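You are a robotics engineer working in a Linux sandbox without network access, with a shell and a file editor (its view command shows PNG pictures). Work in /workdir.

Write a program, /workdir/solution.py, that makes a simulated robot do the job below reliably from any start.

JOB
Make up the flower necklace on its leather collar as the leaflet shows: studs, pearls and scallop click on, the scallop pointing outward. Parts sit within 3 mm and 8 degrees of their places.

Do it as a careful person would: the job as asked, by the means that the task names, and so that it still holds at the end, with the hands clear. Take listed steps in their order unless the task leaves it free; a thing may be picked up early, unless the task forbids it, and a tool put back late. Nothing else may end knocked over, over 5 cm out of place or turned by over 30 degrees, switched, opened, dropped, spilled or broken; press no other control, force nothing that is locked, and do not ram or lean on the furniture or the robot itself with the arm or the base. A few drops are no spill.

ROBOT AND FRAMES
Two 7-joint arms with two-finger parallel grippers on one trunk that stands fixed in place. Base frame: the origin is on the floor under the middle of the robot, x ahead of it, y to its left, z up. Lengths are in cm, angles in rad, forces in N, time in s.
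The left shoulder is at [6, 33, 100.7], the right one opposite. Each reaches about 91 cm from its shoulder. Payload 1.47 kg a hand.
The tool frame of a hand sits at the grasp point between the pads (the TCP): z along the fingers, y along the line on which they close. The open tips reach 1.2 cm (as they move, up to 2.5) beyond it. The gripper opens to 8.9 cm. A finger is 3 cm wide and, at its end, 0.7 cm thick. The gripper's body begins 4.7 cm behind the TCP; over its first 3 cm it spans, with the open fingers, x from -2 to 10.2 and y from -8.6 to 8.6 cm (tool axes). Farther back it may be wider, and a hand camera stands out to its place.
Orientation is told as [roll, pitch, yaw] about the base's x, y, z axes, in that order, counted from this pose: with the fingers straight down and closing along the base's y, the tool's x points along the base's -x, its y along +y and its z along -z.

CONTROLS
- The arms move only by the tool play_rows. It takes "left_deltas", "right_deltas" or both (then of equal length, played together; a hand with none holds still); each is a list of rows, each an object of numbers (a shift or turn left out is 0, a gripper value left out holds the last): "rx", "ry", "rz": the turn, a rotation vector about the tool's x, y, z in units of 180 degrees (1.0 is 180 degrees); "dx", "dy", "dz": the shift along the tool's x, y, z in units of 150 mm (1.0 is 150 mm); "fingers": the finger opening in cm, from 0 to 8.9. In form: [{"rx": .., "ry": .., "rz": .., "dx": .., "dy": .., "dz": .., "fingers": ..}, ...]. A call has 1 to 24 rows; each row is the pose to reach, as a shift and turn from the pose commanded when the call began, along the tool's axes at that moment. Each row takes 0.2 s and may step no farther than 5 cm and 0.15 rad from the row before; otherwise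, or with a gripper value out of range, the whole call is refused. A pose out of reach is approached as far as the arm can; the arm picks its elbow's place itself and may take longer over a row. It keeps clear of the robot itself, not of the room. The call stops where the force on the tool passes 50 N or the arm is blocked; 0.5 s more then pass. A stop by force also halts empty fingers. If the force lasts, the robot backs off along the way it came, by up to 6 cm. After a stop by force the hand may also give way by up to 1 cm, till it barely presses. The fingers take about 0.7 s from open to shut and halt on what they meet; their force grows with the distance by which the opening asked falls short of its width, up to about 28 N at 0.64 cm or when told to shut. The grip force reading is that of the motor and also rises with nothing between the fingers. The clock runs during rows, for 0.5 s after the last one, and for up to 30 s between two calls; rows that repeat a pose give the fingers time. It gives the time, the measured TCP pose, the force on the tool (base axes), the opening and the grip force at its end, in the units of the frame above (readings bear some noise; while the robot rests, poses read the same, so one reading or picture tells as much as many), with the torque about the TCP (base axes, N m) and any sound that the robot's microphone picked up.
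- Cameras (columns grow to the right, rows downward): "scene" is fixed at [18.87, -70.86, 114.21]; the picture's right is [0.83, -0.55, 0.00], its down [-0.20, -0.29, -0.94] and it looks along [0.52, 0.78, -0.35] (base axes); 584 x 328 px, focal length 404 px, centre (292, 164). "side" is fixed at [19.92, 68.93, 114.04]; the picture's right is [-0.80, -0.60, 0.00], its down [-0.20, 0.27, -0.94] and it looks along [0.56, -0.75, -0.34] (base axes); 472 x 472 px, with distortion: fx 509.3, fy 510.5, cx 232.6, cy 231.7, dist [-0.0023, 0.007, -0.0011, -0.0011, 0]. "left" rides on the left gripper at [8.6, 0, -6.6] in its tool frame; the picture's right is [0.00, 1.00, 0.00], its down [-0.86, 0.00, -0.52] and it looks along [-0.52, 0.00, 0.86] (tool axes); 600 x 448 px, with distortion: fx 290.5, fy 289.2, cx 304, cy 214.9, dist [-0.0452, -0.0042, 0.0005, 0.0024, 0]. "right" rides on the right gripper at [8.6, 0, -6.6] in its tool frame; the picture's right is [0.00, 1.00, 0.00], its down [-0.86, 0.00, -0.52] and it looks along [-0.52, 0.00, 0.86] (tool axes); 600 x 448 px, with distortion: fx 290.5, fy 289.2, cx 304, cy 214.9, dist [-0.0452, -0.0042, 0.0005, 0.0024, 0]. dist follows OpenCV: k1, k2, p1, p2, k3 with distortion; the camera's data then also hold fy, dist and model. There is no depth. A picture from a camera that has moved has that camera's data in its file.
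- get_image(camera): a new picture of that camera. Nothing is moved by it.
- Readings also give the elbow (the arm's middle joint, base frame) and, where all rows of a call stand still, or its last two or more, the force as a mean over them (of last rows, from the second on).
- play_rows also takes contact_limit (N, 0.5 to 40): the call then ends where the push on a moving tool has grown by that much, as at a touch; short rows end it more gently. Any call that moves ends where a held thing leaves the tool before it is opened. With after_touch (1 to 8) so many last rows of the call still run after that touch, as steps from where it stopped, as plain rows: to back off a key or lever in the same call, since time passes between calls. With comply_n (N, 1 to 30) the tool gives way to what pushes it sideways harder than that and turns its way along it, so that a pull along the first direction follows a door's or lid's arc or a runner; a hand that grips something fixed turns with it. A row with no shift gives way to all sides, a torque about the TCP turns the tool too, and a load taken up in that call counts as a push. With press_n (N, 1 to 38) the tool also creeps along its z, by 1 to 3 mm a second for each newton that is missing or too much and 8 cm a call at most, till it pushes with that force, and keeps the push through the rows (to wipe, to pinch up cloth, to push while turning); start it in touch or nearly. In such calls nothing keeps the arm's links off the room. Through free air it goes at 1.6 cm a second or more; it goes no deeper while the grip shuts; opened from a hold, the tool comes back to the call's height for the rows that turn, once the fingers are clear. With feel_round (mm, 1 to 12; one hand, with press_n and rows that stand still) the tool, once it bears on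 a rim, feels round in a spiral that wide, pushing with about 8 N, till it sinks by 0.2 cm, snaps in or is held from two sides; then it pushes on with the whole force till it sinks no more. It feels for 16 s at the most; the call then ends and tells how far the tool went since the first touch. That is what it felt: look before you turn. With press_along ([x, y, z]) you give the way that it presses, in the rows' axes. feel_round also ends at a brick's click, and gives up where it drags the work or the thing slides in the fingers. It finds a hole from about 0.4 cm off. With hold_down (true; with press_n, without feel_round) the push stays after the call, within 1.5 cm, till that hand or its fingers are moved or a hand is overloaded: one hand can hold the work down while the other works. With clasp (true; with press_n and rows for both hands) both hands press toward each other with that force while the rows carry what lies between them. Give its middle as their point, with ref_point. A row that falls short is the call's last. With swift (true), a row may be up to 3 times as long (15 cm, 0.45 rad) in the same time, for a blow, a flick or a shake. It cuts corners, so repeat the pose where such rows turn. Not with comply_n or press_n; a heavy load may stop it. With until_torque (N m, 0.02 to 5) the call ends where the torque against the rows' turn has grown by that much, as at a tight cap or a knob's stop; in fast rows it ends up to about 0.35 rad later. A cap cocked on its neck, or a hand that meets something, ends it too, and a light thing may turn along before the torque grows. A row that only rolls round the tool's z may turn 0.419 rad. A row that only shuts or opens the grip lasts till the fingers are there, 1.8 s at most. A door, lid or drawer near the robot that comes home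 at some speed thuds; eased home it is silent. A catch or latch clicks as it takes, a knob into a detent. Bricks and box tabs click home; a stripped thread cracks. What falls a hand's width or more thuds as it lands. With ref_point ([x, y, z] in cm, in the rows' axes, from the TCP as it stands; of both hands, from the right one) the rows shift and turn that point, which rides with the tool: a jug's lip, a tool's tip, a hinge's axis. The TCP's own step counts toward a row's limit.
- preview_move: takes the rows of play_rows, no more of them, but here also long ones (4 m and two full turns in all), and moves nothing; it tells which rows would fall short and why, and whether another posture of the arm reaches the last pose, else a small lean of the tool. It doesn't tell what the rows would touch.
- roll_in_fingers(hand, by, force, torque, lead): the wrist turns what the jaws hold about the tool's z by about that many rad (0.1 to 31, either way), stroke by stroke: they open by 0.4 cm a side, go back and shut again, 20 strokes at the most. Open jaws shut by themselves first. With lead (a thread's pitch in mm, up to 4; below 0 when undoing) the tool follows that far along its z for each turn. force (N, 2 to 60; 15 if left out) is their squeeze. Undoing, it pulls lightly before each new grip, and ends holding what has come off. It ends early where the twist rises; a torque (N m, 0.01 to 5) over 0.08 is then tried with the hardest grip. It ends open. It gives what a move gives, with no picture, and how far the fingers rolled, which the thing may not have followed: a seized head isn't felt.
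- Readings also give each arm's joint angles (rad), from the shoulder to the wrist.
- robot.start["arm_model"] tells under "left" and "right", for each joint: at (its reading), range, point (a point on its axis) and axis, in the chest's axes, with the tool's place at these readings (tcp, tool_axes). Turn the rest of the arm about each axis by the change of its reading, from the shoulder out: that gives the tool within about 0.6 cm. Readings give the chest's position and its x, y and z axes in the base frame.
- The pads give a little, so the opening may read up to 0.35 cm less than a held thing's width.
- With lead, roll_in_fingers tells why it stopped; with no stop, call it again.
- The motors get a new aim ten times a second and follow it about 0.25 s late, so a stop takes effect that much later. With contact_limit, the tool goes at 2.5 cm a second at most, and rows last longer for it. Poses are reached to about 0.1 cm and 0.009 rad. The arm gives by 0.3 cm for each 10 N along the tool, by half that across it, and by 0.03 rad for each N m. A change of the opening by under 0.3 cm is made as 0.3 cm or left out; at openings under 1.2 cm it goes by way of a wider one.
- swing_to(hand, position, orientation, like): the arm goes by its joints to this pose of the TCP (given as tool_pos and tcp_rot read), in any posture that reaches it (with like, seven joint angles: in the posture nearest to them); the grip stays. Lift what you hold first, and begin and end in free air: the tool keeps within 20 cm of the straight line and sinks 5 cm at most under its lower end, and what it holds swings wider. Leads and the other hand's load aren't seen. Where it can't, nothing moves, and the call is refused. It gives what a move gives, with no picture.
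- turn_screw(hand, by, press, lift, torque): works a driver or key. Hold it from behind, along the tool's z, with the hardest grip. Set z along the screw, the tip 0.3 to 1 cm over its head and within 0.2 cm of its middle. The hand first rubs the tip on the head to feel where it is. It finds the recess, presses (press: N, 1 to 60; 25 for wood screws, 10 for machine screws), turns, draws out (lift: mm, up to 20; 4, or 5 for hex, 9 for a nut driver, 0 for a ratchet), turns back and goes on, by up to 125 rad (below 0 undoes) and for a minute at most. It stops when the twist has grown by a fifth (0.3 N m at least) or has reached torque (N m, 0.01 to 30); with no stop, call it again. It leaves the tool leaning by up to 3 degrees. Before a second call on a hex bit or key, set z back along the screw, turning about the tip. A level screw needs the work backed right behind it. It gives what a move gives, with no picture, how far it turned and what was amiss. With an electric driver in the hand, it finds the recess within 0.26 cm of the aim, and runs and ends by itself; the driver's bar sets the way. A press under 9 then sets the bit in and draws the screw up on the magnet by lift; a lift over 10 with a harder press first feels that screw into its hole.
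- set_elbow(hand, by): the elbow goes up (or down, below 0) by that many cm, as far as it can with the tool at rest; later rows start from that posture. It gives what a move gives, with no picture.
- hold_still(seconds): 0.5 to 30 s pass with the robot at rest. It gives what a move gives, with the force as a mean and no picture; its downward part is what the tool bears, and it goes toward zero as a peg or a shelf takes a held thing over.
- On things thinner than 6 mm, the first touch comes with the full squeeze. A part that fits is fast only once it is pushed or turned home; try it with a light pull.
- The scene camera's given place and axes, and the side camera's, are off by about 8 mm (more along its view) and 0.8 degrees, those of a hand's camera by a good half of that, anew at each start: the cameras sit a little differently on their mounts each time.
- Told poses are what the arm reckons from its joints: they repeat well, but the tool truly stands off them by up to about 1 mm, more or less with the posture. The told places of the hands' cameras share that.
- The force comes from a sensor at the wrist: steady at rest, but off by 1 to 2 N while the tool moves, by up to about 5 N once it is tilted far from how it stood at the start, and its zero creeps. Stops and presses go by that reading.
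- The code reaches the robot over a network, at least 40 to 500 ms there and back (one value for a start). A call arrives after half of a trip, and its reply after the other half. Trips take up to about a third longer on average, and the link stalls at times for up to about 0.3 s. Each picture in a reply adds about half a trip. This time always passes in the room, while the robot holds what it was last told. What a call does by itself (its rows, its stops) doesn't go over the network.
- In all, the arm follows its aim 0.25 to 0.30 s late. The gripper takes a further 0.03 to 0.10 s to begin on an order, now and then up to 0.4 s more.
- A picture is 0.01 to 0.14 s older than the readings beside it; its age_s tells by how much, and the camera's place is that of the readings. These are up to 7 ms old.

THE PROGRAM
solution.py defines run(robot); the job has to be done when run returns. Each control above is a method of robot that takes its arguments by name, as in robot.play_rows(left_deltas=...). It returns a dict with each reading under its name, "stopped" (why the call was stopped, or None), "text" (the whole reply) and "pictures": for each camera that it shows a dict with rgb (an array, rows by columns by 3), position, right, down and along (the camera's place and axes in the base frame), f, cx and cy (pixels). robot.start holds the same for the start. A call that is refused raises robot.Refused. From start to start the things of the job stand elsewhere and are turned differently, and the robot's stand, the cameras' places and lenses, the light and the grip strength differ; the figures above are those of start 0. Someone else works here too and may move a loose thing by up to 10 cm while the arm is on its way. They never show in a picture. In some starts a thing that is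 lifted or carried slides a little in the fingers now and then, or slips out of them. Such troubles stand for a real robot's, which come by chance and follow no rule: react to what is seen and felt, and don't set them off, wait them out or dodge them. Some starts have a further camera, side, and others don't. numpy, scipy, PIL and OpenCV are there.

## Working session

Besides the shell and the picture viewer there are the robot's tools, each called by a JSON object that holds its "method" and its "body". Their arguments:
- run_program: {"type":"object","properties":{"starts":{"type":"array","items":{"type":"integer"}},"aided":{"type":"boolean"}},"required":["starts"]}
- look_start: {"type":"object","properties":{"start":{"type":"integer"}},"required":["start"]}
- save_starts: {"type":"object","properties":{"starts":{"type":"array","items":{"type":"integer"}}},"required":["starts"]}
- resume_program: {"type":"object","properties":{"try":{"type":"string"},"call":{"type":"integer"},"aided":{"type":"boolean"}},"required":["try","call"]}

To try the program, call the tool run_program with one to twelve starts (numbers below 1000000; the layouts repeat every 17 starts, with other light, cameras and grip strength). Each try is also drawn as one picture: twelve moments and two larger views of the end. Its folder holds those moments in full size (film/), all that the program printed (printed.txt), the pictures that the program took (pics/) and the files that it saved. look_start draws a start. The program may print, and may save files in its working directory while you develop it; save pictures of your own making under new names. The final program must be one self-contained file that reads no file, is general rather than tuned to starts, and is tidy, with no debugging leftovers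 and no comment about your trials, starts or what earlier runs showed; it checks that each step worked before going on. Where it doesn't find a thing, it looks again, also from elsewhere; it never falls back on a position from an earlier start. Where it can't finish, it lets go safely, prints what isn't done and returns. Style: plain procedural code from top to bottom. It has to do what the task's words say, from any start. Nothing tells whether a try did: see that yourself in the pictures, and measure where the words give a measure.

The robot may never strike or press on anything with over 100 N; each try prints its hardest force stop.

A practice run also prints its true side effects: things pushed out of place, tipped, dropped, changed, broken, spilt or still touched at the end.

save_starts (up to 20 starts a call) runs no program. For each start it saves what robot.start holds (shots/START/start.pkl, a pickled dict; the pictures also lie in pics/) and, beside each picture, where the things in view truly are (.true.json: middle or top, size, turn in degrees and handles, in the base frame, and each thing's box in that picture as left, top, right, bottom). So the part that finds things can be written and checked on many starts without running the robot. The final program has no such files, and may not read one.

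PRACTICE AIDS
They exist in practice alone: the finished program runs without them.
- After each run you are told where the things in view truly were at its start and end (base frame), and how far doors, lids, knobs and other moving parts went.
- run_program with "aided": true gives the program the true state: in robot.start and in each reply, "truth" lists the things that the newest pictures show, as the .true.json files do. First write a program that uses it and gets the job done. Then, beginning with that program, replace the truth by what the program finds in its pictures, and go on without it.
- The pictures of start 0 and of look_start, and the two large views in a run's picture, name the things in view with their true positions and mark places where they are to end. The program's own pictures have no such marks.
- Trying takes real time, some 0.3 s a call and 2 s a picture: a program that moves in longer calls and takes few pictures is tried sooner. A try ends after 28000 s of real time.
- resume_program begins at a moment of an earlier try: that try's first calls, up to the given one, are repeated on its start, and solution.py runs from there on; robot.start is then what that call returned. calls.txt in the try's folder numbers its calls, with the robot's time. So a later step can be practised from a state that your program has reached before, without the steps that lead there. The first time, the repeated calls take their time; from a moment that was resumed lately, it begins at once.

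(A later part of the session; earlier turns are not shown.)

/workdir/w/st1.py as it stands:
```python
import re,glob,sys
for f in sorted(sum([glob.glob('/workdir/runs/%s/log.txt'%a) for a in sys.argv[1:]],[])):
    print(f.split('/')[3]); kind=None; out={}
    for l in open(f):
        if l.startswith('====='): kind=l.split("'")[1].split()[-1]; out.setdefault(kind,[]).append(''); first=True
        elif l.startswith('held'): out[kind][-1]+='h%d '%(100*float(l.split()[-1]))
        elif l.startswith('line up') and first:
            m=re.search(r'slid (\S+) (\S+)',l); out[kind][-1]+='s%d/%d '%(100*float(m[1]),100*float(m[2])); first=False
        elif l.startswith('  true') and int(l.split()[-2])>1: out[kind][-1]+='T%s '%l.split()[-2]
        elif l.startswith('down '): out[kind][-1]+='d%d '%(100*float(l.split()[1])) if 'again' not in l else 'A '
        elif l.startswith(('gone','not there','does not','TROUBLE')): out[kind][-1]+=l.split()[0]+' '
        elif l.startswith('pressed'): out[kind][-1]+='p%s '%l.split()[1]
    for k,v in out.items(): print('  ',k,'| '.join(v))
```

{"method": "run_program", "body": {"starts": [13,1100,1101,1102,1103,1104,1105,1106,1107,88], "aided": true}}

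```text
start 13: the program ran to its end; ended at 1073 s after 557 calls; force stops 5, the hardest at 53 N; side effects: none; picture: runs/016_start13/film.png
truly, at the start (base frame, cm): resin flower middle [71.0, 27.5, 75.2], turned -98.0 degrees; resin flower middle [73.1, -26.8, 75.2], turned -73.0 degrees; resin flower middle [63.2, 22.1, 75.2], turned -64.0 degrees; resin flower middle [78.8, 32.9, 75.2], turned -47.0 degrees; resin flower middle [59.1, -39.5, 75.2], turned -22.0 degrees; turquoise stud middle [64.9, 34.7, 75.5], turned -98.0 degrees; turquoise stud middle [70.2, 21.1, 75.5], turned -98.0 degrees; turquoise stud middle [59.1, -26.7, 75.5], turned -90.0 degrees; turquoise stud middle [66.1, -33.1, 75.5], turned -90.0 degrees; turquoise stud middle [73.1, -33.2, 75.5], turned -90.0 degrees; pearl middle [64.1, 28.4, 75.4], turned -98.0 degrees; pearl middle [71.9, 33.8, 75.4], turned -98.0 degrees; pearl middle [77.1, 20.2, 75.4], turned -98.0 degrees; pearl middle [59.1, -33.1, 75.4], turned -90.0 degrees; pearl middle [66.1, -26.7, 75.4], turned -90.0 degrees; pearl middle [73.1, -39.6, 75.4], turned -90.0 degrees
truly, at the end (base frame, cm): resin flower middle [67.3, -2.9, 76.0], turned -150.0 degrees; resin flower middle [69.0, -7.9, 76.0], turned -32.0 degrees; resin flower middle [69.2, 2.0, 76.0], turned -91.0 degrees; resin flower middle [73.6, 4.6, 76.0], turned -151.0 degrees; resin flower middle [73.3, -10.7, 76.0], turned 89.0 degrees; turquoise stud middle [69.1, 2.0, 77.2], turned -121.0 degrees; turquoise stud middle [73.5, 4.6, 77.2], turned -114.0 degrees; turquoise stud middle [67.3, -2.9, 77.2], turned -78.0 degrees; turquoise stud middle [69.0, -7.9, 77.2], turned -90.0 degrees; turquoise stud middle [73.3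, -10.6, 77.2], turned -76.0 degrees; pearl middle [69.8, 5.5, 76.3], turned -32.0 degrees; pearl middle [76.8, 3.8, 76.3], turned -170.0 degrees; pearl middle [64.9, 0.7, 76.3], turned -143.0 degrees; pearl middle [80.4, -11.4, 75.8], turned 23.0 degrees; pearl middle [65.7, -7.0, 76.2], turned -50.0 degrees; pearl middle [70.8, -11.6, 76.2], turned -134.0 degrees
Not done: the pearl at (-6.7, -3.6) on the collar is on its post, but was not heard to click; the pearl at (-1.9, -8.5) on the collar is on its post, but was not heard to click; the pearl at (5.2, -6.9) on the collar is on its post, but was not heard to click; the scallop at (-8.1, 0.0) on the collar is not in place.

start 1100: the program ran to its end; ended at 718 s after 449 calls; force stops 0; side effects: none; picture: runs/016_start1100/film.png
truly, at the start (base frame, cm): resin flower middle [67.0, 25.6, 75.2], turned -99.0 degrees; resin flower middle [76.7, -29.1, 75.2], turned -76.0 degrees; resin flower middle [59.1, 20.4, 75.2], turned -65.0 degrees; resin flower middle [74.9, 30.9, 75.2], turned -48.0 degrees; resin flower middle [62.0, -41.1, 75.2], turned -25.0 degrees; turquoise stud middle [61.0, 33.0, 75.5], turned -99.0 degrees; turquoise stud middle [66.0, 19.3, 75.5], turned -99.0 degrees; turquoise stud middle [62.7, -28.3, 75.5], turned -93.0 degrees; turquoise stud middle [69.4, -35.1, 75.5], turned -93.0 degrees; turquoise stud middle [76.4, -35.5, 75.5], turned -93.0 degrees; pearl middle [60.1, 26.7, 75.4], turned -99.0 degrees; pearl middle [68.0, 31.9, 75.4], turned -99.0 degrees; pearl middle [72.9, 18.2, 75.4], turned -99.0 degrees; pearl middle [62.4, -34.7, 75.4], turned -93.0 degrees; pearl middle [69.7, -28.7, 75.4], turned -93.0 degrees; pearl middle [76.0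, -41.9, 75.4], turned -93.0 degrees
truly, at the end (base frame, cm): resin flower middle [67.5, -3.0, 76.0], turned -90.0 degrees; resin flower middle [69.3, -8.0, 76.0], turned -31.0 degrees; resin flower middle [69.3, 1.9, 76.0], turned -90.0 degrees; resin flower middle [73.7, 4.5, 76.0], turned -150.0 degrees; resin flower middle [73.6, -10.7, 76.0], turned 90.0 degrees; turquoise stud middle [69.3, 1.9, 77.2], turned -130.0 degrees; turquoise stud middle [73.7, 4.6, 77.2], turned -98.0 degrees; turquoise stud middle [67.5, -3.0, 77.2], turned -78.0 degrees; turquoise stud middle [69.3, -8.0, 77.2], turned -72.0 degrees; turquoise stud middle [73.6, -10.7, 77.2], turned -79.0 degrees; pearl middle [70.0, 5.5, 76.3], turned -32.0 degrees; pearl middle [77.0, 3.8, 76.3], turned -161.0 degrees; pearl middle [65.1, 0.6, 76.3], turned -137.0 degrees; pearl middle [65.0, -6.6, 76.3], turned -41.0 degrees; pearl middle [69.9, -11.5, 76.3], turned -165.0 degrees; pearl middle [76.9, -9.9, 76.3], turned -25.0 degrees
The necklace is made up.

start 1101: the program ran to its end; ended at 714 s after 446 calls; force stops 0; side effects: none; picture: runs/016_start1101/film.png
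truly, at the start (base frame, cm): resin flower middle [71.0, 27.5, 75.2], turned -98.0 degrees; resin flower middle [73.1, -26.8, 75.2], turned -73.0 degrees; resin flower middle [63.2, 22.1, 75.2], turned -64.0 degrees; resin flower middle [78.8, 32.9, 75.2], turned -47.0 degrees; resin flower middle [59.1, -39.5, 75.2], turned -22.0 degrees; turquoise stud middle [64.9, 34.7, 75.5], turned -98.0 degrees; turquoise stud middle [70.2, 21.1, 75.5], turned -98.0 degrees; turquoise stud middle [59.1, -26.7, 75.5], turned -90.0 degrees; turquoise stud middle [66.1, -33.1, 75.5], turned -90.0 degrees; turquoise stud middle [73.1, -33.2, 75.5], turned -90.0 degrees; pearl middle [64.1, 28.4, 75.4], turned -98.0 degrees; pearl middle [71.9, 33.8, 75.4], turned -98.0 degrees; pearl middle [77.1, 20.2, 75.4], turned -98.0 degrees; pearl middle [59.1, -33.1, 75.4], turned -90.0 degrees; pearl middle [66.1, -26.7, 75.4], turned -90.0 degrees; pearl middle [73.1, -39.6, 75.4], turned -90.0 degrees
truly, at the end (base frame, cm): resin flower middle [67.4, -3.0, 76.0], turned -150.0 degrees; resin flower middle [69.1, -7.9, 76.0], turned -31.0 degrees; resin flower middle [69.3, 1.9, 76.0], turned -30.0 degrees; resin flower middle [73.6, 4.6, 76.0], turned -150.0 degrees; resin flower middle [73.5, -10.6, 76.0], turned 90.0 degrees; turquoise stud middle [69.2, 2.0, 77.2], turned -128.0 degrees; turquoise stud middle [73.6, 4.6, 77.2], turned -113.0 degrees; turquoise stud middle [67.4, -3.0, 77.2], turned -69.0 degrees; turquoise stud middle [69.1, -7.9, 77.2], turned -69.0 degrees; turquoise stud middle [73.4, -10.6, 77.2], turned -69.0 degrees; pearl middle [69.9, 5.5, 76.3], turned -31.0 degrees; pearl middle [76.9, 3.8, 76.3], turned -162.0 degrees; pearl middle [65.0,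 0.7, 76.3], turned -143.0 degrees; pearl middle [76.7, -9.9, 76.3], turned -30.0 degrees; pearl middle [64.9, -6.5, 76.3], turned -45.0 degrees; pearl middle [69.7, -11.5, 76.3], turned -142.0 degrees
The necklace is made up.

start 1102: the program ran to its end; ended at 706 s after 427 calls; force stops 0; side effects: none; picture: runs/016_start1102/film.png
truly, at the start (base frame, cm): resin flower middle [67.5, 26.7, 75.2], turned -100.0 degrees; resin flower middle [76.7, -32.8, 75.2], turned -97.0 degrees; resin flower middle [59.4, 21.7, 75.2], turned -66.0 degrees; resin flower middle [75.5, 31.8, 75.2], turned -49.0 degrees; resin flower middle [58.7, -38.7, 75.2], turned -46.0 degrees; turquoise stud middle [61.7, 34.3, 75.5], turned -100.0 degrees; turquoise stud middle [66.3, 20.4, 75.5], turned -100.0 degrees; turquoise stud middle [64.0, -27.1, 75.5], turned -114.0 degrees; turquoise stud middle [67.7, -35.8, 75.5], turned -114.0 degrees; turquoise stud middle [74.1, -38.7, 75.5], turned -114.0 degrees; pearl middle [60.6, 28.0, 75.4], turned -100.0 degrees; pearl middle [68.6, 33.0, 75.4], turned -100.0 degrees; pearl middle [73.2, 19.2, 75.4], turned -100.0 degrees; pearl middle [61.3, -32.9, 75.4], turned -114.0 degrees; pearl middle [70.4, -30.0, 75.4], turned -114.0 degrees; pearl middle [71.5, -44.5, 75.4], turned -114.0 degrees
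truly, at the end (base frame, cm): resin flower middle [67.3, -3.1, 76.0], turned -149.0 degrees; resin flower middle [69.2, -8.0, 76.0], turned -90.0 degrees; resin flower middle [69.1, 1.8, 76.0], turned -90.0 degrees; resin flower middle [73.4, 4.5, 76.0], turned -149.0 degrees; resin flower middle [73.5, -10.7, 76.0], turned 30.0 degrees; turquoise stud middle [69.1, 1.8, 77.2], turned -122.0 degrees; turquoise stud middle [73.4, 4.5, 77.2], turned -104.0 degrees; turquoise stud middle [67.3, -3.1, 77.2], turned -97.0 degrees; turquoise stud middle [69.2, -8.0, 77.2], turned -90.0 degrees; turquoise stud middle [73.5, -10.7, 77.2], turned -91.0 degrees; pearl middle [69.7, 5.4, 76.3], turned -39.0 degrees; pearl middle [76.7, 3.8, 76.3], turned -161.0 degrees; pearl middle [64.9, 0.4, 76.3], turned -137.0 degrees; pearl middle [64.9, -6.7, 76.3], turned -59.0 degrees; pearl middle [69.8, -11.6, 76.3], turned -172.0 degrees; pearl middle [76.8, -9.9, 76.3], turned -51.0 degrees
The necklace is made up.

start 1103: the program ran to its end; ended at 942 s after 698 calls; force stops 0; side effects: none; picture: runs/016_start1103/film.png
truly, at the start (base frame, cm): resin flower middle [73.5, 29.1, 75.2], turned -65.0 degrees; resin flower middle [75.7, -27.2, 75.2], turned -54.0 degrees; resin flower middle [69.9, 20.3, 75.2], turned -31.0 degrees; resin flower middle [77.2, 37.8, 75.2], turned -14.0 degrees; resin flower middle [66.5, -43.8, 75.2], turned -3.0 degrees; turquoise stud middle [64.5, 31.9, 75.5], turned -65.0 degrees; turquoise stud middle [76.2, 23.3, 75.5], turned -65.0 degrees; turquoise stud middle [62.4, -31.7, 75.5], turned -71.0 degrees; turquoise stud middle [71.1, -35.5, 75.5], turned -71.0 degrees; turquoise stud middle [77.7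, -33.3, 75.5], turned -71.0 degrees; pearl middle [67.2, 26.1, 75.4], turned -65.0 degrees; pearl middle [70.8, 34.9, 75.4], turned -65.0 degrees; pearl middle [82.6, 26.2, 75.4], turned -65.0 degrees; pearl middle [64.4, -37.8, 75.4], turned -71.0 degrees; pearl middle [69.0, -29.4, 75.4], turned -71.0 degrees; pearl middle [79.8, -39.3, 75.4], turned -71.0 degrees
truly, at the end (base frame, cm): resin flower middle [67.5, -3.0, 76.0], turned -90.0 degrees; resin flower middle [69.3, -7.9, 76.0], turned -29.0 degrees; resin flower middle [69.2, 1.9, 76.0], turned -30.0 degrees; resin flower middle [73.5, 4.7, 76.0], turned -91.0 degrees; resin flower middle [73.7, -10.6, 76.0], turned 90.0 degrees; turquoise stud middle [69.2, 1.9, 77.2], turned -87.0 degrees; turquoise stud middle [73.5, 4.6, 77.2], turned -73.0 degrees; turquoise stud middle [69.3, -7.9, 77.2], turned -49.0 degrees; turquoise stud middle [73.6, -10.6, 77.2], turned -57.0 degrees; turquoise stud middle [67.4, -3.0, 77.3], turned -55.0 degrees; pearl middle [65.0, 0.5, 76.3], turned -111.0 degrees; pearl middle [69.8, 5.5, 76.3], turned 70.0 degrees; pearl middle [76.8, 3.9, 76.4], turned -117.0 degrees; pearl middle [69.9, -11.5, 76.4], turned 106.0 degrees; pearl middle [65.0, -6.6, 76.4], turned -18.0 degrees; pearl middle [76.9, -9.8, 76.3], turned -4.0 degrees
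Not done: the stud at (-4.3, 0.0) on the collar is on its post, but was not heard to click; the pearl at (5.2, 6.9) on the collar is on its post, but was not heard to click; the pearl at (-6.7, -3.6) on the collar is on its post, but was not heard to click; the pearl at (-1.9, -8.5) on the collar is on its post, but was not heard to click.

start 1104: the program ran to its end; ended at 757 s after 426 calls; force stops 0; side effects: none; picture: runs/016_start1104/film.png
truly, at the start (base frame, cm): resin flower middle [66.5, 27.4, 75.2], turned -105.0 degrees; resin flower middle [72.8, -27.4, 75.2], turned -57.0 degrees; resin flower middle [58.1, 23.0, 75.2], turned -71.0 degrees; resin flower middle [75.0, 31.7, 75.2], turned -54.0 degrees; resin flower middle [62.9, -43.5, 75.2], turned -6.0 degrees; turquoise stud middle [61.4, 35.3, 75.5], turned -105.0 degrees; turquoise stud middle [64.9, 21.2, 75.5], turned -105.0 degrees; turquoise stud middle [59.4, -31.2, 75.5], turned -74.0 degrees; turquoise stud middle [67.9, -35.5, 75.5], turned -74.0 degrees; turquoise stud middle [74.6, -33.5, 75.5], turned -74.0 degrees; pearl middle [59.8, 29.2, 75.4], turned -105.0 degrees; pearl middle [68.2, 33.5, 75.4], turned -105.0 degrees; pearl middle [71.7, 19.4, 75.4], turned -105.0 degrees; pearl middle [61.1, -37.4, 75.4], turned -74.0 degrees; pearl middle [66.1, -29.3, 75.4], turned -74.0 degrees; pearl middle [76.3, -39.7, 75.4], turned -74.0 degrees
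truly, at the end (base frame, cm): resin flower middle [67.3, -3.1, 76.0], turned -150.0 degrees; resin flower middle [69.1, -8.0, 76.0], turned -30.0 degrees; resin flower middle [69.1, 1.9, 76.0], turned -91.0 degrees; resin flower middle [73.5, 4.5, 76.0], turned -151.0 degrees; resin flower middle [73.4, -10.7, 76.0], turned 89.0 degrees; turquoise stud middle [69.1, 1.9, 77.2], turned -129.0 degrees; turquoise stud middle [73.4, 4.5, 77.2], turned -113.0 degrees; turquoise stud middle [67.2, -3.1, 77.2], turned -44.0 degrees; turquoise stud middle [69.0, -8.0, 77.2], turned -50.0 degrees; turquoise stud middle [73.3, -10.7, 77.2], turned -62.0 degrees; pearl middle [69.7, 5.4, 76.3], turned -38.0 degrees; pearl middle [76.7, 3.7, 76.3], turned -166.0 degrees; pearl middle [64.8, 0.6, 76.3], turned -143.0 degrees; pearl middle [64.8, -6.6, 76.3], turned -21.0 degrees; pearl middle [69.6, -11.6, 76.3], turned -128.0 degrees; scallop pendant middle [62.2, -3.0, 76.1], turned -93.0 degrees
The necklace is made up.

start 1105: the program ran to its end; ended at 795 s after 427 calls; force stops 0; side effects: none; picture: runs/016_start1105/film.png
truly, at the start (base frame, cm): resin flower middle [66.4, 28.0, 75.2], turned -97.0 degrees; resin flower middle [72.3, -23.7, 75.2], turned -68.0 degrees; resin flower middle [58.6, 22.6, 75.2], turned -63.0 degrees; resin flower middle [74.1, 33.4, 75.2], turned -46.0 degrees; resin flower middle [59.5, -37.7, 75.2], turned -17.0 degrees; turquoise stud middle [60.2, 35.3, 75.5], turned -97.0 degrees; turquoise stud middle [65.5, 21.7, 75.5], turned -97.0 degrees; turquoise stud middle [58.4, -25.0, 75.5], turned -85.0 degrees; turquoise stud middle [65.9, -30.7, 75.5], turned -85.0 degrees; turquoise stud middle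 [72.9, -30.1, 75.5], turned -85.0 degrees; pearl middle [59.4, 28.9, 75.4], turned -97.0 degrees; pearl middle [67.2, 34.3, 75.4], turned -97.0 degrees; pearl middle [72.5, 20.7, 75.4], turned -97.0 degrees; pearl middle [59.0, -31.3, 75.4], turned -85.0 degrees; pearl middle [65.4, -24.3, 75.4], turned -85.0 degrees; pearl middle [73.5, -36.5, 75.4], turned -85.0 degrees
truly, at the end (base frame, cm): resin flower middle [67.5, -3.0, 76.0], turned -150.0 degrees; resin flower middle [69.3, -7.9, 76.0], turned -30.0 degrees; resin flower middle [69.3, 1.9, 76.0], turned -91.0 degrees; resin flower middle [73.7, 4.5, 76.0], turned -150.0 degrees; resin flower middle [73.6, -10.7, 76.0], turned 90.0 degrees; turquoise stud middle [69.3, 1.9, 77.2], turned -123.0 degrees; turquoise stud middle [73.7, 4.6, 77.2], turned -113.0 degrees; turquoise stud middle [67.5, -3.0, 77.2], turned -71.0 degrees; turquoise stud middle [69.3, -8.0, 77.2], turned -63.0 degrees; turquoise stud middle [73.6, -10.6, 77.2], turned -71.0 degrees; pearl middle [65.1, 0.6, 76.3], turned -144.0 degrees; pearl middle [70.0, 5.5, 76.3], turned -42.0 degrees; pearl middle [77.0, 3.8, 76.3], turned -151.0 degrees; pearl middle [65.0, -6.6, 76.3], turned -32.0 degrees; pearl middle [76.9, -9.9, 76.3], turned -33.0 degrees; pearl middle [69.9, -11.5, 76.3], turned -144.0 degrees
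The necklace is made up.

start 1106: the program ran to its end; ended at 744 s after 422 calls; force stops 0; side effects: none; picture: runs/016_start1106/film.png
truly, at the start (base frame, cm): resin flower middle [68.7, 25.4, 75.2], turned -101.0 degrees; resin flower middle [76.0, -26.5, 75.2], turned -51.0 degrees; resin flower middle [60.6, 20.5, 75.2], turned -67.0 degrees; resin flower middle [76.8, 30.3, 75.2], turned -50.0 degrees; resin flower middle [67.9, -43.6, 75.2], turned 0.0 degrees; turquoise stud middle [63.1, 33.1, 75.5], turned -101.0 degrees; turquoise stud middle [67.5, 19.2, 75.5], turned -101.0 degrees; turquoise stud middle [63.0, -31.8, 75.5], turned -68.0 degrees; turquoise stud middle [71.9, -35.0, 75.5], turned -68.0 degrees; turquoise stud middle [78.4, -32.4, 75.5], turned -68.0 degrees; pearl middle [61.9, 26.8, 75.4], turned -101.0 degrees; pearl middle [70.0, 31.7, 75.4], turned -101.0 degrees; pearl middle [74.3, 17.8, 75.4], turned -101.0 degrees; pearl middle [65.5, -37.7, 75.4], turned -68.0 degrees; pearl middle [69.5, -29.1, 75.4], turned -68.0 degrees; pearl middle [80.8, -38.3, 75.4], turned -68.0 degrees
truly, at the end (base frame, cm): resin flower middle [67.5, -3.0, 76.0], turned -150.0 degrees; resin flower middle [69.2, -7.9, 76.0], turned -31.0 degrees; resin flower middle [69.4, 1.9, 76.0], turned -91.0 degrees; resin flower middle [73.7, 4.6, 76.0], turned -150.0 degrees; resin flower middle [73.5, -10.7, 76.0], turned 89.0 degrees; turquoise stud middle [73.6, 4.6, 77.2], turned -125.0 degrees; turquoise stud middle [69.3, 1.9, 77.2], turned -111.0 degrees; turquoise stud middle [69.2, -7.9, 77.2], turned -47.0 degrees; turquoise stud middle [73.5, -10.7, 77.2], turned -54.0 degrees; turquoise stud middle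 [67.4, -3.0, 77.2], turned -46.0 degrees; pearl middle [70.0, 5.5, 76.3], turned -35.0 degrees; pearl middle [77.0, 3.8, 76.3], turned -163.0 degrees; pearl middle [65.0, 0.6, 76.3], turned -139.0 degrees; pearl middle [69.8, -11.5, 76.3], turned -120.0 degrees; pearl middle [65.0, -6.5, 76.3], turned -12.0 degrees; pearl middle [76.8, -9.9, 76.3], turned -2.0 degrees
The necklace is made up.

start 1107: the program ran to its end; ended at 712 s after 431 calls; force stops 0; side effects: none; picture: runs/016_start1107/film.png
truly, at the start (base frame, cm): resin flower middle [68.6, 27.7, 75.2], turned -90.0 degrees; resin flower middle [76.9, -26.1, 75.2], turned -67.0 degrees; resin flower middle [61.6, 21.2, 75.2], turned -56.0 degrees; resin flower middle [75.5, 34.1, 75.2], turned -39.0 degrees; resin flower middle [64.4, -40.3, 75.2], turned -16.0 degrees; turquoise stud middle [61.5, 34.0, 75.5], turned -90.0 degrees; turquoise stud middle [68.6, 21.3, 75.5], turned -90.0 degrees; turquoise stud middle [63.0, -27.6, 75.5], turned -84.0 degrees; turquoise stud middle [70.7, -33.2, 75.5], turned -84.0 degrees; turquoise stud middle [77.6, -32.4, 75.5], turned -84.0 degrees; pearl middle [61.6, 27.6, 75.4], turned -90.0 degrees; pearl middle [68.5, 34.1, 75.4], turned -90.0 degrees; pearl middle [75.6, 21.3, 75.4], turned -90.0 degrees; pearl middle [63.7, -33.9, 75.4], turned -84.0 degrees; pearl middle [70.0, -26.8, 75.4], turned -84.0 degrees; pearl middle [78.3, -38.8, 75.4], turned -84.0 degrees
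truly, at the end (base frame, cm): resin flower middle [67.3, -3.0, 76.0], turned -90.0 degrees; resin flower middle [69.2, -8.0, 76.0], turned -30.0 degrees; resin flower middle [69.2, 1.9, 76.0], turned -90.0 degrees; resin flower middle [73.5, 4.6, 76.0], turned -90.0 degrees; resin flower middle [73.5, -10.7, 76.0], turned 90.0 degrees; turquoise stud middle [69.1, 1.9, 77.2], turned -113.0 degrees; turquoise stud middle [73.4, 4.6, 77.2], turned -101.0 degrees; turquoise stud middle [69.1, -8.0, 77.2], turned -68.0 degrees; turquoise stud middle [73.4, -10.7, 77.2], turned -69.0 degrees; turquoise stud middle [67.3, -3.0, 77.2], turned -62.0 degrees; pearl middle [64.9, 0.5, 76.3], turned -134.0 degrees; pearl middle [69.7, 5.4, 76.3], turned -30.0 degrees; pearl middle [76.8, 3.8, 76.3], turned -127.0 degrees; pearl middle [64.9, -6.6, 76.3], turned -23.0 degrees; pearl middle [76.8, -9.9, 76.3], turned -31.0 degrees; pearl middle [69.7, -11.5, 76.3], turned -137.0 degrees
The necklace is made up.

start 88: the program ran to its end; ended at 718 s after 426 calls; force stops 0; side effects: none; picture: runs/016_start88/film.png
truly, at the start (base frame, cm): resin flower middle [75.9, 24.4, 75.2], turned -88.0 degrees; resin flower middle [77.6, -28.3, 75.2], turned -90.0 degrees; resin flower middle [69.1, 17.8, 75.2], turned -54.0 degrees; resin flower middle [82.6, 31.1, 75.2], turned -37.0 degrees; resin flower middle [60.6, -36.6, 75.2], turned -39.0 degrees; turquoise stud middle [68.6, 30.6, 75.5], turned -88.0 degrees; turquoise stud middle [76.1, 18.1, 75.5], turned -88.0 degrees; turquoise stud middle [64.2, -24.3, 75.5], turned -107.0 degrees; turquoise stud middle [69.1, -32.5, 75.5], turned -107.0 degrees; turquoise stud middle [75.8, -34.5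, 75.5], turned -107.0 degrees; pearl middle [68.9, 24.2, 75.4], turned -88.0 degrees; pearl middle [75.6, 30.8, 75.4], turned -88.0 degrees; pearl middle [83.1, 18.3, 75.4], turned -88.0 degrees; pearl middle [62.4, -30.5, 75.4], turned -107.0 degrees; pearl middle [70.9, -26.3, 75.4], turned -107.0 degrees; pearl middle [74.0, -40.6, 75.4], turned -107.0 degrees
truly, at the end (base frame, cm): resin flower middle [67.5, -3.1, 76.0], turned -29.0 degrees; resin flower middle [69.4, -8.0, 76.0], turned -90.0 degrees; resin flower middle [69.3, 1.9, 76.0], turned -90.0 degrees; resin flower middle [73.6, 4.6, 76.0], turned -90.0 degrees; resin flower middle [73.7, -10.6, 76.0], turned 30.0 degrees; turquoise stud middle [73.6, 4.6, 77.2], turned -110.0 degrees; turquoise stud middle [69.3, 1.9, 77.2], turned -96.0 degrees; turquoise stud middle [67.5, -3.0, 77.2], turned -90.0 degrees; turquoise stud middle [69.3, -8.0, 77.2], turned -85.0 degrees; turquoise stud middle [73.7, -10.6, 77.2], turned -91.0 degrees; pearl middle [69.9, 5.5, 76.3], turned -17.0 degrees; pearl middle [76.9, 3.9, 76.3], turned -148.0 degrees; pearl middle [65.0, 0.5, 76.3], turned -111.0 degrees; pearl middle [65.1, -6.6, 76.3], turned -57.0 degrees; pearl middle [77.0, -9.8, 76.3], turned -52.0 degrees; pearl middle [70.0, -11.5, 76.3], turned -165.0 degrees
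The necklace is made up.
```

```bash
cd /workdir; python3 w/st1.py '016*' | cut -c1-260; awk '/===== \(.pearl., \(-6.745, -3.6/{f=1} f' runs/016_start13/log.txt | grep -v -E "^(loose|plan)" | cut -c1-130 | head -44
```

```text
016_start1100
   flower h89 s2/87 d3 | h99 T2 s2/94 d7 | h93 s1/98 d0 | h96 s3/72 d5 | h96 s0/89 d8 | h93 s3/76 d10 
   stud h78 s3/78 d24 p1 | h72 s2/65 d23 p1 | h100 s1/100 d11 p1 | h80 s1/91 d15 p1 | h67 s5/73 d20 p1 
   pearl h87 s2/76 d21 p1 | h68 s3/81 d13 p1 | h80 s2/92 d11 p1 | h87 s1/74 d20 p1 | h84 s1/82 d20 p1 | h84 s3/79 d22 p1 
   scallop h80 s3/63 d33 A p0 p1 does does 
016_start1101
   flower h91 s3/94 d-2 | h96 TROUBLE does | h99 s1/97 d3 | h90 s3/76 d7 | h89 s1/88 d11 | h90 s3/72 d11 
   stud h80 s4/79 d25 p1 | h80 s4/75 d21 p1 | h81 s3/92 d20 p1 | h79 s1/95 d18 p1 | h63 s5/84 d20 p1 
   pearl h90 s2/85 d17 p1 | h88 s2/59 d20 p1 | h78 s3/81 d14 p1 | h82 s5/64 d23 p1 | h82 s2/71 d28 p1 | h87 s3/66 d23 p1 
   scallop h89 s1/89 d28 p1 does 
016_start1102
   flower h95 s3/84 d3 | h94 s0/95 d0 | h89 s5/77 d7 | h100 s1/95 d10 | h99 s2/68 d11 
   stud h82 s2/100 d19 p1 | h93 s1/93 d18 p1 | h89 s2/94 d20 p1 | h70 s2/94 d18 p1 | h87 s2/98 d23 p1 
   pearl h88 s1/82 d21 p1 | h89 s9/67 d18 p1 | h90 s1/86 d20 p1 | h91 s2/90 d21 p1 | h94 s0/94 d18 p1 | h96 s3/64 d22 p1 
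   scallop h85 s1/84 d21 p1 does 
016_start1103
   flower h89 s4/77 d11 | h91 s1/90 d10 | h84 s6/56 d12 | h89 s1/91 d1 | h86 s2/74 d5 
   stud h79 s1/81 d17 p1 | h61 s2/70 d17 p1 | h61 s4/70 d25 p0 p1 | h61 s4/70 d22 p1 | h81 TROUBLE | h48 s5/80 d20 
   pearl h88 s2/88 d24 | h78 s9/53 TROUBLE | h78 s5/69 d28 p1 | h57 s10/59 d22 p1 | h63 s5/65 d17 | h79 s3/71 TROUBLE | h64 s4/76 TROUBLE | h76 s4/62 d26 p0 p0 p0 p0 p0 | not | h67 s3/67 d20 p1 
   scallop h88 s1/84 d21 p0 p1 does does 
016_start1104
   flower h93 s1/85 d7 | h94 s0/99 d6 | h94 s4/71 d5 | h94 s0/83 d7 | h93 s3/73 d5 
   stud h72 s2/80 d25 p1 | h84 s2/78 d23 p1 | h100 s2/100 d22 p1 | h100 s1/98 d23 p1 | h73 s5/74 d15 p1 
   pearl h91 s1/84 d20 p1 | h87 s2/79 d22 p1 | h85 s1/92 d19 p1 | h75 s4/54 d22 p1 | h82 s2/82 d20 p1 | h71 s2/70 d13 p1 
   scallop h88 s1/87 d31 A p0 p1 does 
016_start1105
   flower h93 s2/82 d5 | h93 s0/98 d5 | h91 s2/79 d3 | h95 s1/94 d9 | h91 s3/84 d10 
   stud h88 s2/97 d16 p1 | h90 s2/88 d19 p1 | h92 s1/95 d19 p1 | h95 s1/100 d15 p1 | h80 s3/95 d21 p1 
   pearl h91 s0/87 d20 p1 | h86 s2/87 d18 p1 | h78 s1/93 d17 p1 | h91 s1/85 d24 p1 | h87 s0/93 d15 p1 | h89 s3/82 d23 p1 
   scallop h87 s1/94 d26 p1 does does 
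016_start1106
   flower h93 s2/91 d-1 | h88 s0/94 d6 | h89 s0/78 d4 | h98 s0/100 d7 | h98 s1/86 d7 
   stud h94 s1/94 d23 p1 | h84 s3/87 d21 p1 | h100 s1/100 d15 p1 | h97 s1/89 d20 p1 | h96 s1/89 d19 p1 
   pearl h84 s2/91 d17 p1 | h89 s1/79 d19 p1 | h89 s0/83 d15 p1 | h91 s2/91 d17 p1 | h90 s0/88 d19 p1 | h92 s3/77 d21 p1 
   scallop h84 s1/90 d22 p0 p1 does 
016_start1107
   flower h94 s3/85 d9 | h96 s2/89 d7 | h85 s3/67 d9 | gone | not | h95 s0/92 d10 | h90 s2/80 d13 
   stud h77 s2/93 d22 p1 | h80 s0/93 d23 p1 | h88 s2/91 d20 p1 | h90 s1/79 d20 p1 | h81 s2/86 d23 p1 
   pearl h93 s4/77 d22 p1 | h83 s1/68 d18 p1 | h86 s2/89 d19 p1 | h91 s2/89 d22 p1 | h90 s1/87 d28 p1 | h83 s1/80 d21 p1 
   scallop h88 s1/87 d22 p1 does 
016_start13
   flower h92 T3 s11/78 d37 A | h97 s0/98 d2 | h89 s0/88 d5 | h93 T2 s2/88 d13 | h95 s1/92 d6 | h87 s1/73 d3 
   stud h80 s10/77 d28 p1 | h76 s6/60 d20 p1 | h100 s2/95 d15 p1 | h98 s1/95 d14 p1 | h87 s11/76 d22 p1 
   pearl h87 T7 s8/85 T7 d25 p1 | h83 s1/88 d19 p1 | h76 s0/87 d17 p1 | h94 s0/85 d69 d25 p0 p0 p0 p0 p0 | h89 s1/79 d35 A p0 p0 p0 p0 p0 | h91 s2/70 d9 p0 p0 p0 p0 
   scallop | 
016_start88
   flower h98 s2/81 d8 | h97 s1/93 d9 | gone | not | h96 s0/61 d8 | h98 s1/99 d8 | h98 s2/88 d13 
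   stud h96 s1/100 d18 p1 | h91 s2/98 d21 p1 | h81 s1/74 d21 p1 | h81 s1/91 d16 p1 | h78 s1/68 d16 p1 
   pearl h88 s3/89 d21 p1 | h83 s3/79 d20 p1 | h89 s2/93 d26 p1 | h89 s1/87 d15 p1 | h86 s1/93 d20 p1 | h88 T2 s1/85 d21 p1 
   scallop h89 s1/79 d23 p0 p1 does 
===== ('pearl', (-6.745, -3.6, 0.0, 0.0), 0.55) 0 664.6
at [ 66.2  -26.69  74.99  -0.  ] 1.0 -0.72
touch True -0.05 [ 0.7 -0.4  0.5]
grip 1.32 27.7 [ 0.5 -0.5  0.1] 0.04
  true 98 [-0.6 -0.   2.2] 0 -91.0
held [-0.67 -0.02  2.75 -0.13] [-0.01 -0.02 -0.    0.  ] 0.94
  true 99 [-0.62 -0.01  2.23] 0 -46.0
collar 45 [71.74 -3.01 75.62  0.04]
line up 99 [ 0.2  -0.27 -1.07] slid 0.0 0.85 yaw -0.3
  true 100 [-0.62 -0.02  2.26] 0 -46.0
collar 47 [71.74 -3.02 75.63  0.04]
line up 100 [-0.01 -0.08 -0.89] slid 0.01 0.87 yaw -0.3
down 0.69 1 [0.7 0.7 0.7]
  true 101 [-0.62 -0.03  2.27] 0 -46.0
collar 39 [71.73 -3.05 75.59  0.08]
line up 101 [ 0.15 -0.27 -1.34] slid 0.02 0.87 yaw -0.34
  true 102 [-0.64 -0.04  2.24] 0 -46.0
collar 114 [71.75 -2.92 75.67  0.  ]
line up 102 [ 0.01  0.02 -0.91] slid 0.01 0.83 yaw -0.34
down 0.25 1 [0.8 0.1 0.5]
collar 123 [71.74 -2.9  75.68  0.  ]
sits pearl [ 0.03 -0.08  0.05] 0.0
press 0.41 0.02 touch -0.03 [ 0.4 -0.4  1. ]
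pressed 0 26.0 [-0.15 -0.59  2.7 ] [0.02 0.02 0.  ]
pressed 0 40.0 [-0.43 -0.25  3.7 ] [ 0.15  0.01 -0.01]
collar 129 [71.71 -2.86 75.7   0.  ]
press 0.41 0.02 touch -0.04 [ 0.5 -0.1  1.2]
pressed 0 40.0 [ 0.96 -0.31  1.8 ] [0.06 0.01 0.01]
pressed 0 50.0 [ 0.01 -0.22  4.3 ] [ 0.26 -0.    0.  ]
collar 121 [71.75 -2.89 75.68  0.  ]
press 0.41 0.02 touch -0.03 [ 0.6 -0.5  1.4]
pressed 0 50.0 [-0.61 -0.39  4.5 ] [ 0.23  0.02 -0.03]
collar 115 [71.74 -2.89 75.73  0.  ]
===== ('pearl', (-1.87, -8.54, 0.0, 0.0), 0.55) 0 757.5
at [ 73.1  -39.55  74.97   0.  ] 1.0 -0.61
touch True -0.05 [ 0.8 -1.   0.3]
grip 1.36 27.6 [ 0.7 -0.5 -0.2] 0.02
  true 109 [-0.45  0.03  2.22] 0 -90.0
held [-0.62 -0.02  2.75  0.13] [-0.01 -0.01 -0.    0.  ] 0.89
  true 110 [-0.44 -0.02  2.33] 0 -138.0
collar 49 [71.7  -2.86 75.67  0.  ]
line up 110 [ 0.01  0.03 -1.06] slid 0.01 0.79 yaw 0.13
down 0.35 1 [-0.1 -1.6  0.2]
down again 0.33 [ 0.1 -1.8  0.3]
```

```bash
cd /workdir; grep -E "^(=====|press|sits)" runs/016_start1103/log.txt | cut -c1-110 | sed -n '16,75p'
```

```text
===== ('stud', (1.87, -7.66, 0.9, 0.0), 1.45) 0 226.0
sits stud [-0.05 -0.    0.05] 0.0
press 0.32 0.12 touch 0.01 [-0.1  0.1  0.9]
pressed 1 26.0 [-0.41  0.03  3.  ] [-0.1  -0.04 -0.12]
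===== ('stud', (-2.49, -4.955, 0.9, 0.0), 1.45) 0 262.3
sits stud [-0.01 -0.01  0.05] 0.0
press 0.38 0.02 touch -0.01 [-0.1  0.   0.8]
pressed 1 26.0 [0.33 0.3  1.2 ] [ 0.01  0.03 -0.13]
===== ('stud', (1.87, 7.66, 0.9, 0.0), 1.45) 0 296.8
sits stud [-0.07  0.01  0.05] 0.0
press -0.4 0.17 touch 0.06 [ 0.1 -0.1  0.5]
pressed 0 26.0 [-0.78 -0.22  3.3 ] [-0.17 -0.07 -0.05]
pressed 1 40.0 [-1.68 -0.38  4.1 ] [-0.16 -0.03 -0.17]
===== ('stud', (-2.49, 4.955, 0.9, 0.0), 1.45) 0 338.2
sits stud [-0.02  0.02  0.05] 0.0
press -0.46 0.07 touch 0.06 [-0.1 -0.3  0.5]
pressed 1 26.0 [-0.58  0.05  1.6 ] [-0.12  0.02 -0.13]
===== ('stud', (-4.3, 0.0, 0.9, 0.0), 1.45) 0 374.6
===== ('stud', (-4.3, 0.0, 0.9, 0.0), 1.45) 1 408.8
sits stud [-0.06 -0.01  0.05] 0.0
===== ('pearl', (5.19, 6.88, 0.0, 0.0), 0.55) 0 447.0
sits pearl [0.01 0.04 0.05] 0.0
===== ('pearl', (-1.87, 8.54, 0.0, 0.0), 0.55) 0 496.0
===== ('pearl', (-1.87, 8.54, 0.0, 0.0), 0.55) 1 550.3
sits pearl [-0.   -0.07  0.05] 0.0
press -0.41 0.02 touch 0.06 [ 0.2 -0.4  0.5]
pressed 1 26.0 [-0.04 -0.67  1.3 ] [-0.08 -0.11 -0.11]
===== ('pearl', (-6.745, 3.6, 0.0, 0.0), 0.55) 0 592.9
sits pearl [-0.    0.03  0.05] 0.0
press -0.5 0.02 touch 0.06 [ 0.3 -0.1  0.5]
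pressed 1 26.0 [-0.67 -0.03  1.7 ] [-0.06 -0.06 -0.11]
===== ('pearl', (-6.745, -3.6, 0.0, 0.0), 0.55) 0 628.9
sits pearl [ 0.01 -0.05  0.05] 0.0
===== ('pearl', (-1.87, -8.54, 0.0, 0.0), 0.55) 0 675.0
===== ('pearl', (-1.87, -8.54, 0.0, 0.0), 0.55) 1 725.7
===== ('pearl', (-1.87, -8.54, 0.0, 0.0), 0.55) 2 773.6
sits pearl [-0.03  0.05  0.05] 0.0
press 0.33 0.02 touch 0.06 [ 0.4 -0.4  1.3]
pressed 0 26.0 [ 0.25 -0.51  1.3 ] [0. 0. 0.]
pressed 0 40.0 [ 0.25 -0.51  1.3 ] [0. 0. 0.]
press 0.33 0.02 touch 0.08 [0.4 0.  1.2]
pressed 0 40.0 [ 0.38 -0.13  1.2 ] [0. 0. 0.]
pressed 0 50.0 [ 0.38 -0.13  1.2 ] [0. 0. 0.]
press 0.33 0.02 touch 0.08 [0.6 0.  1.3]
pressed 0 50.0 [ 0.57 -0.19  1.3 ] [0. 0. 0.]
===== ('pearl', (5.19, -6.88, 0.0, 0.0), 0.55) 0 816.7
===== ('pearl', (5.19, -6.88, 0.0, 0.0), 0.55) 1 819.6
sits pearl [-0.01 -0.01  0.05] 0.0
press 0.32 0.22 touch -0.03 [ 0.6 -0.1  1.4]
pressed 1 26.0 [-0.44 -0.07  2.5 ] [-0.09 -0.02 -0.13]
===== ('scallop', (-8.12, 0.0, 0.0, 3.141592653589793), 0.55) 0 887.3
sits scallop [-0.03 -0.    0.05] -0.4
press 1.08 0.02 touch 0.13 [0.3 0.1 1.3]
pressed 0 26.0 [-0.85 -0.12  3.4 ] [ 0.03 -0.05 -0.01]
pressed 1 40.0 [-0.94  0.15  3.9 ] [ 0.05 -0.12 -0.13]
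sits stud [-0.03  0.03  0.05] 0.0
sits stud [ 0.   -0.01  0.05] 0.0
sits stud [-0.03 -0.05  0.05] 0.0
sits stud [-0.01 -0.02  0.05] 0.0
sits stud [-0.11 -0.01  0.05] 0.0
```

```bash
cd /workdir; grep -c REFUSED runs/016_start*/log.txt | tr '\n' ' '; awk '/===== \(.stud., \(-4.3/{f=1} f' runs/016_start1103/log.txt | grep -v -E "^(loose|plan|  true|collar)" | cut -c1-330 | head -24; grep -i -n "refus" runs/016_start1103/calls.txt | head -5 | cut -c1-400
```

```text
runs/016_start1100/log.txt:0 runs/016_start1101/log.txt:0 runs/016_start1102/log.txt:0 runs/016_start1103/log.txt:5 runs/016_start1104/log.txt:0 runs/016_start1105/log.txt:0 runs/016_start1106/log.txt:0 runs/016_start1107/log.txt:0 runs/016_start13/log.txt:0 runs/016_start88/log.txt:0 ===== ('stud', (-4.3, 0.0, 0.9, 0.0), 1.45) 0 374.6
at [ 77.69 -33.25  74.91  -0.  ] 0.97 -0.74
touch True 0.0 [0.  0.5 0.8]
grip 1.33 27.6 [0.2 0.4 0.3] 0.06
held [-0.63  0.04  2.81  0.  ] [0.03 0.02 0.01 0.  ] 0.81
TROUBLE True stopped in row 3 (right hand): the force on the tool changed by as much as was asked (hand on the other arm); the commanded pose now lies on the row's line, as far along as the tool got d in row 3 (right hand): the force on the tool changed by as much as was asked (hand on the other arm); the commanded pose now lies
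===== ('stud', (-4.3, 0.0, 0.9, 0.0), 1.45) 1 408.8
at [ 61.97 -12.98  75.35   0.  ] 0.88 -0.3
touch True -0.04 [0.1 0.3 0.5]
grip 1.36 27.8 [0.3 0.3 0.5] 0.03
held [-0.84  0.02  2.74 -0.52] [-0.03 -0.1  -0.01 -0.  ] 0.48
line up 73 [-0.16  0.05 -1.02] slid 0.05 0.8 yaw -0.13
line up 74 [-0.06  0.03 -0.9 ] slid 0.07 0.75 yaw -0.13
down 0.2 1 [0.3 0.2 0.6]
sits stud [-0.06 -0.01  0.05] 0.0
===== ('pearl', (5.19, 6.88, 0.0, 0.0), 0.55) 0 447.0
at [82.54 26.21 74.9  -0.  ] 1.0 -0.69
touch True 0.03 [ 0.2 -0.6  0.5]
grip 1.33 28.3 [ 0.  -0.3  0.1] -0.02
held [-1.18 -0.01  2.69  0.13] [-0.   -0.03 -0.   -0.  ] 0.88
line up 82 [-0.09  0.05 -0.98] slid 0.02 0.88 yaw 0.13
down 0.24 1 [ 0.  -0.5  0.7]
sits pearl [0.01 0.04 0.05] 0.0
===== ('pearl', (-1.87, 8.54, 0.0, 0.0), 0.55) 0 496.0
```

```bash
cd /workdir; grep -n -E "other arm" runs/016_start1103/trace.txt | cut -c1-60 | head -20;  grep -l "other arm" runs/01*/trace.txt; grep -m1 "other arm" runs/016_start1103/trace.txt | tr '|' '\n' | cut -c1-200; grep REFUSED runs/016_start1103/log.txt | head -2 | cut -c1-400; grep -n -i -E "park|clock" runs/016_start1103/calls.txt | head -3; head -3 runs/016_start1103/calls.txt | cut -c1-200
```

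```text
246:395.8 right {'contact_limit': 4.0} clock: 395.8 | left_t
277:436.2 right {} clock: 436.2 | left_tool_pos: [70.51, 4.3
278:437.0 right {'contact_limit': 2.5} clock: 437.0 | left_t
279:437.8 right {} clock: 437.8 | left_tool_pos: [70.5, 4.3,
280:439.1 right {} clock: 439.1 | left_tool_pos: [70.46, 4.2
282:440.7 right {} clock: 440.7 | left_tool_pos: [70.49, 4.3
283:441.5 right {'contact_limit': 2.5} clock: 441.5 | left_t
284:442.3 right {} clock: 442.3 | left_tool_pos: [70.49, 4.3
285:443.1 right {} clock: 443.1 | left_tool_pos: [70.49, 4.3
287:444.6 right {} clock: 444.6 | left_tool_pos: [70.48, 4.2
288:445.4 right {'contact_limit': 2.5} clock: 445.4 | left_t
289:446.2 right {} clock: 446.2 | left_tool_pos: [70.48, 4.2
290:447.0 right {} clock: 447.0 | left_tool_pos: [70.47, 4.2
292:448.1 right {} clock: 448.1 | left_tool_pos: [70.48, 4.2
293:448.9 right {} clock: 448.9 | left_tool_pos: [70.48, 4.2
313:478.3 left {'contact_limit': 2.5} clock: 478.3 | left_to
454:657.2 right {} clock: 657.2 | left_tool_pos: [65.66, 1.0
455:658.9 right {'contact_limit': 2.5} clock: 658.9 | left_t
459:663.8 right {} clock: 663.8 | left_tool_pos: [66.15, 1.7
460:665.2 right {'contact_limit': 2.5} clock: 665.2 | left_t
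runs/016_start1103/trace.txt
395.8 right {'contact_limit': 4.0} clock: 395.8 
 left_tool_pos: [69.97, 3.18, 84.76] 
 left_tcp_rot: [0.012, 0.075, 2.703] 
 left_wrist_force: [0.3, 0.3, -0.2] 
 left_ft_torque: [0.0, -0.01, 0.01] 
 left_grip_width: 0.0 
 left_grip_force: 23.4 
 left_joint angles: [3.042, -1.426, -1.569, 0.951, -1.471, 1.585, 0.417] 
 left_elbow: [35.4, 30.67, 105.0] 
 right_tool_pos: [67.19, -3.19, 80.73] 
 right_tcp_rot: [-0.011, 0.302, -2.757] 
 right_wrist_force: [0.1, -0.6, 0.6] 
 right_ft_torque: [0.08, 0.02, -0.01] 
 right_grip_width: 1.33 
 right_grip_force: 27.8 
 right_joint angles: [0.511, 0.709, -0.065, 1.609, 0.056, 0.524, 0.038] 
 right_elbow: [26.28, -22.0, 119.51] 
 right joints allow a turn about the tool's z of: [3.491, -3.665] 
 chest position: [-0.01, -0.0, 100.69] 
 chest axes: [[1.0, 0.0, 0.0], [0.0, 1.0, 0.0], [0.0, 0.0, 1.0]] 
 stopped in row 3 (right hand): the force on the tool changed by as much as was asked (hand on the other arm); the commanded pose now lies on the row's line, as far along as the tool got
REFUSED [{'dx': -0.004232124503649666, 'dy': 0.002525945936102247, 'dz': 0.01005004684246341, 'rx': 0.05583348235322126, 'ry': -0.07567562440658245, 'rz': -0.35612710773303075}, {'dx': -0.008464249007300313, 'dy': 0.0050518918722050905, 'dz': 0.02010009368492752, 'rx': 0.05583348235322126, 'ry': -0.07567562440658245, 'rz': -0.35612710773303075}]
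REFUSED [{'dx': -0.006510960774846561, 'dy': 0.0038860706709271894, 'dz': 0.015461610526867122, 'rx': 0.05583348235322126, 'ry': -0.07567562440658245, 'rz': -0.35612710773303075}, {'dx': -0.01302192154969241, 'dy': 0.00777214134185378, 'dz': 0.03092322105373445, 'rx': 0.05583348235322126, 'ry': -0.07567562440658245, 'rz': -0.35612710773303075}]
1 1.0 s play_rows
2 6.2 s play_rows
3 7.4 s play_rows
```

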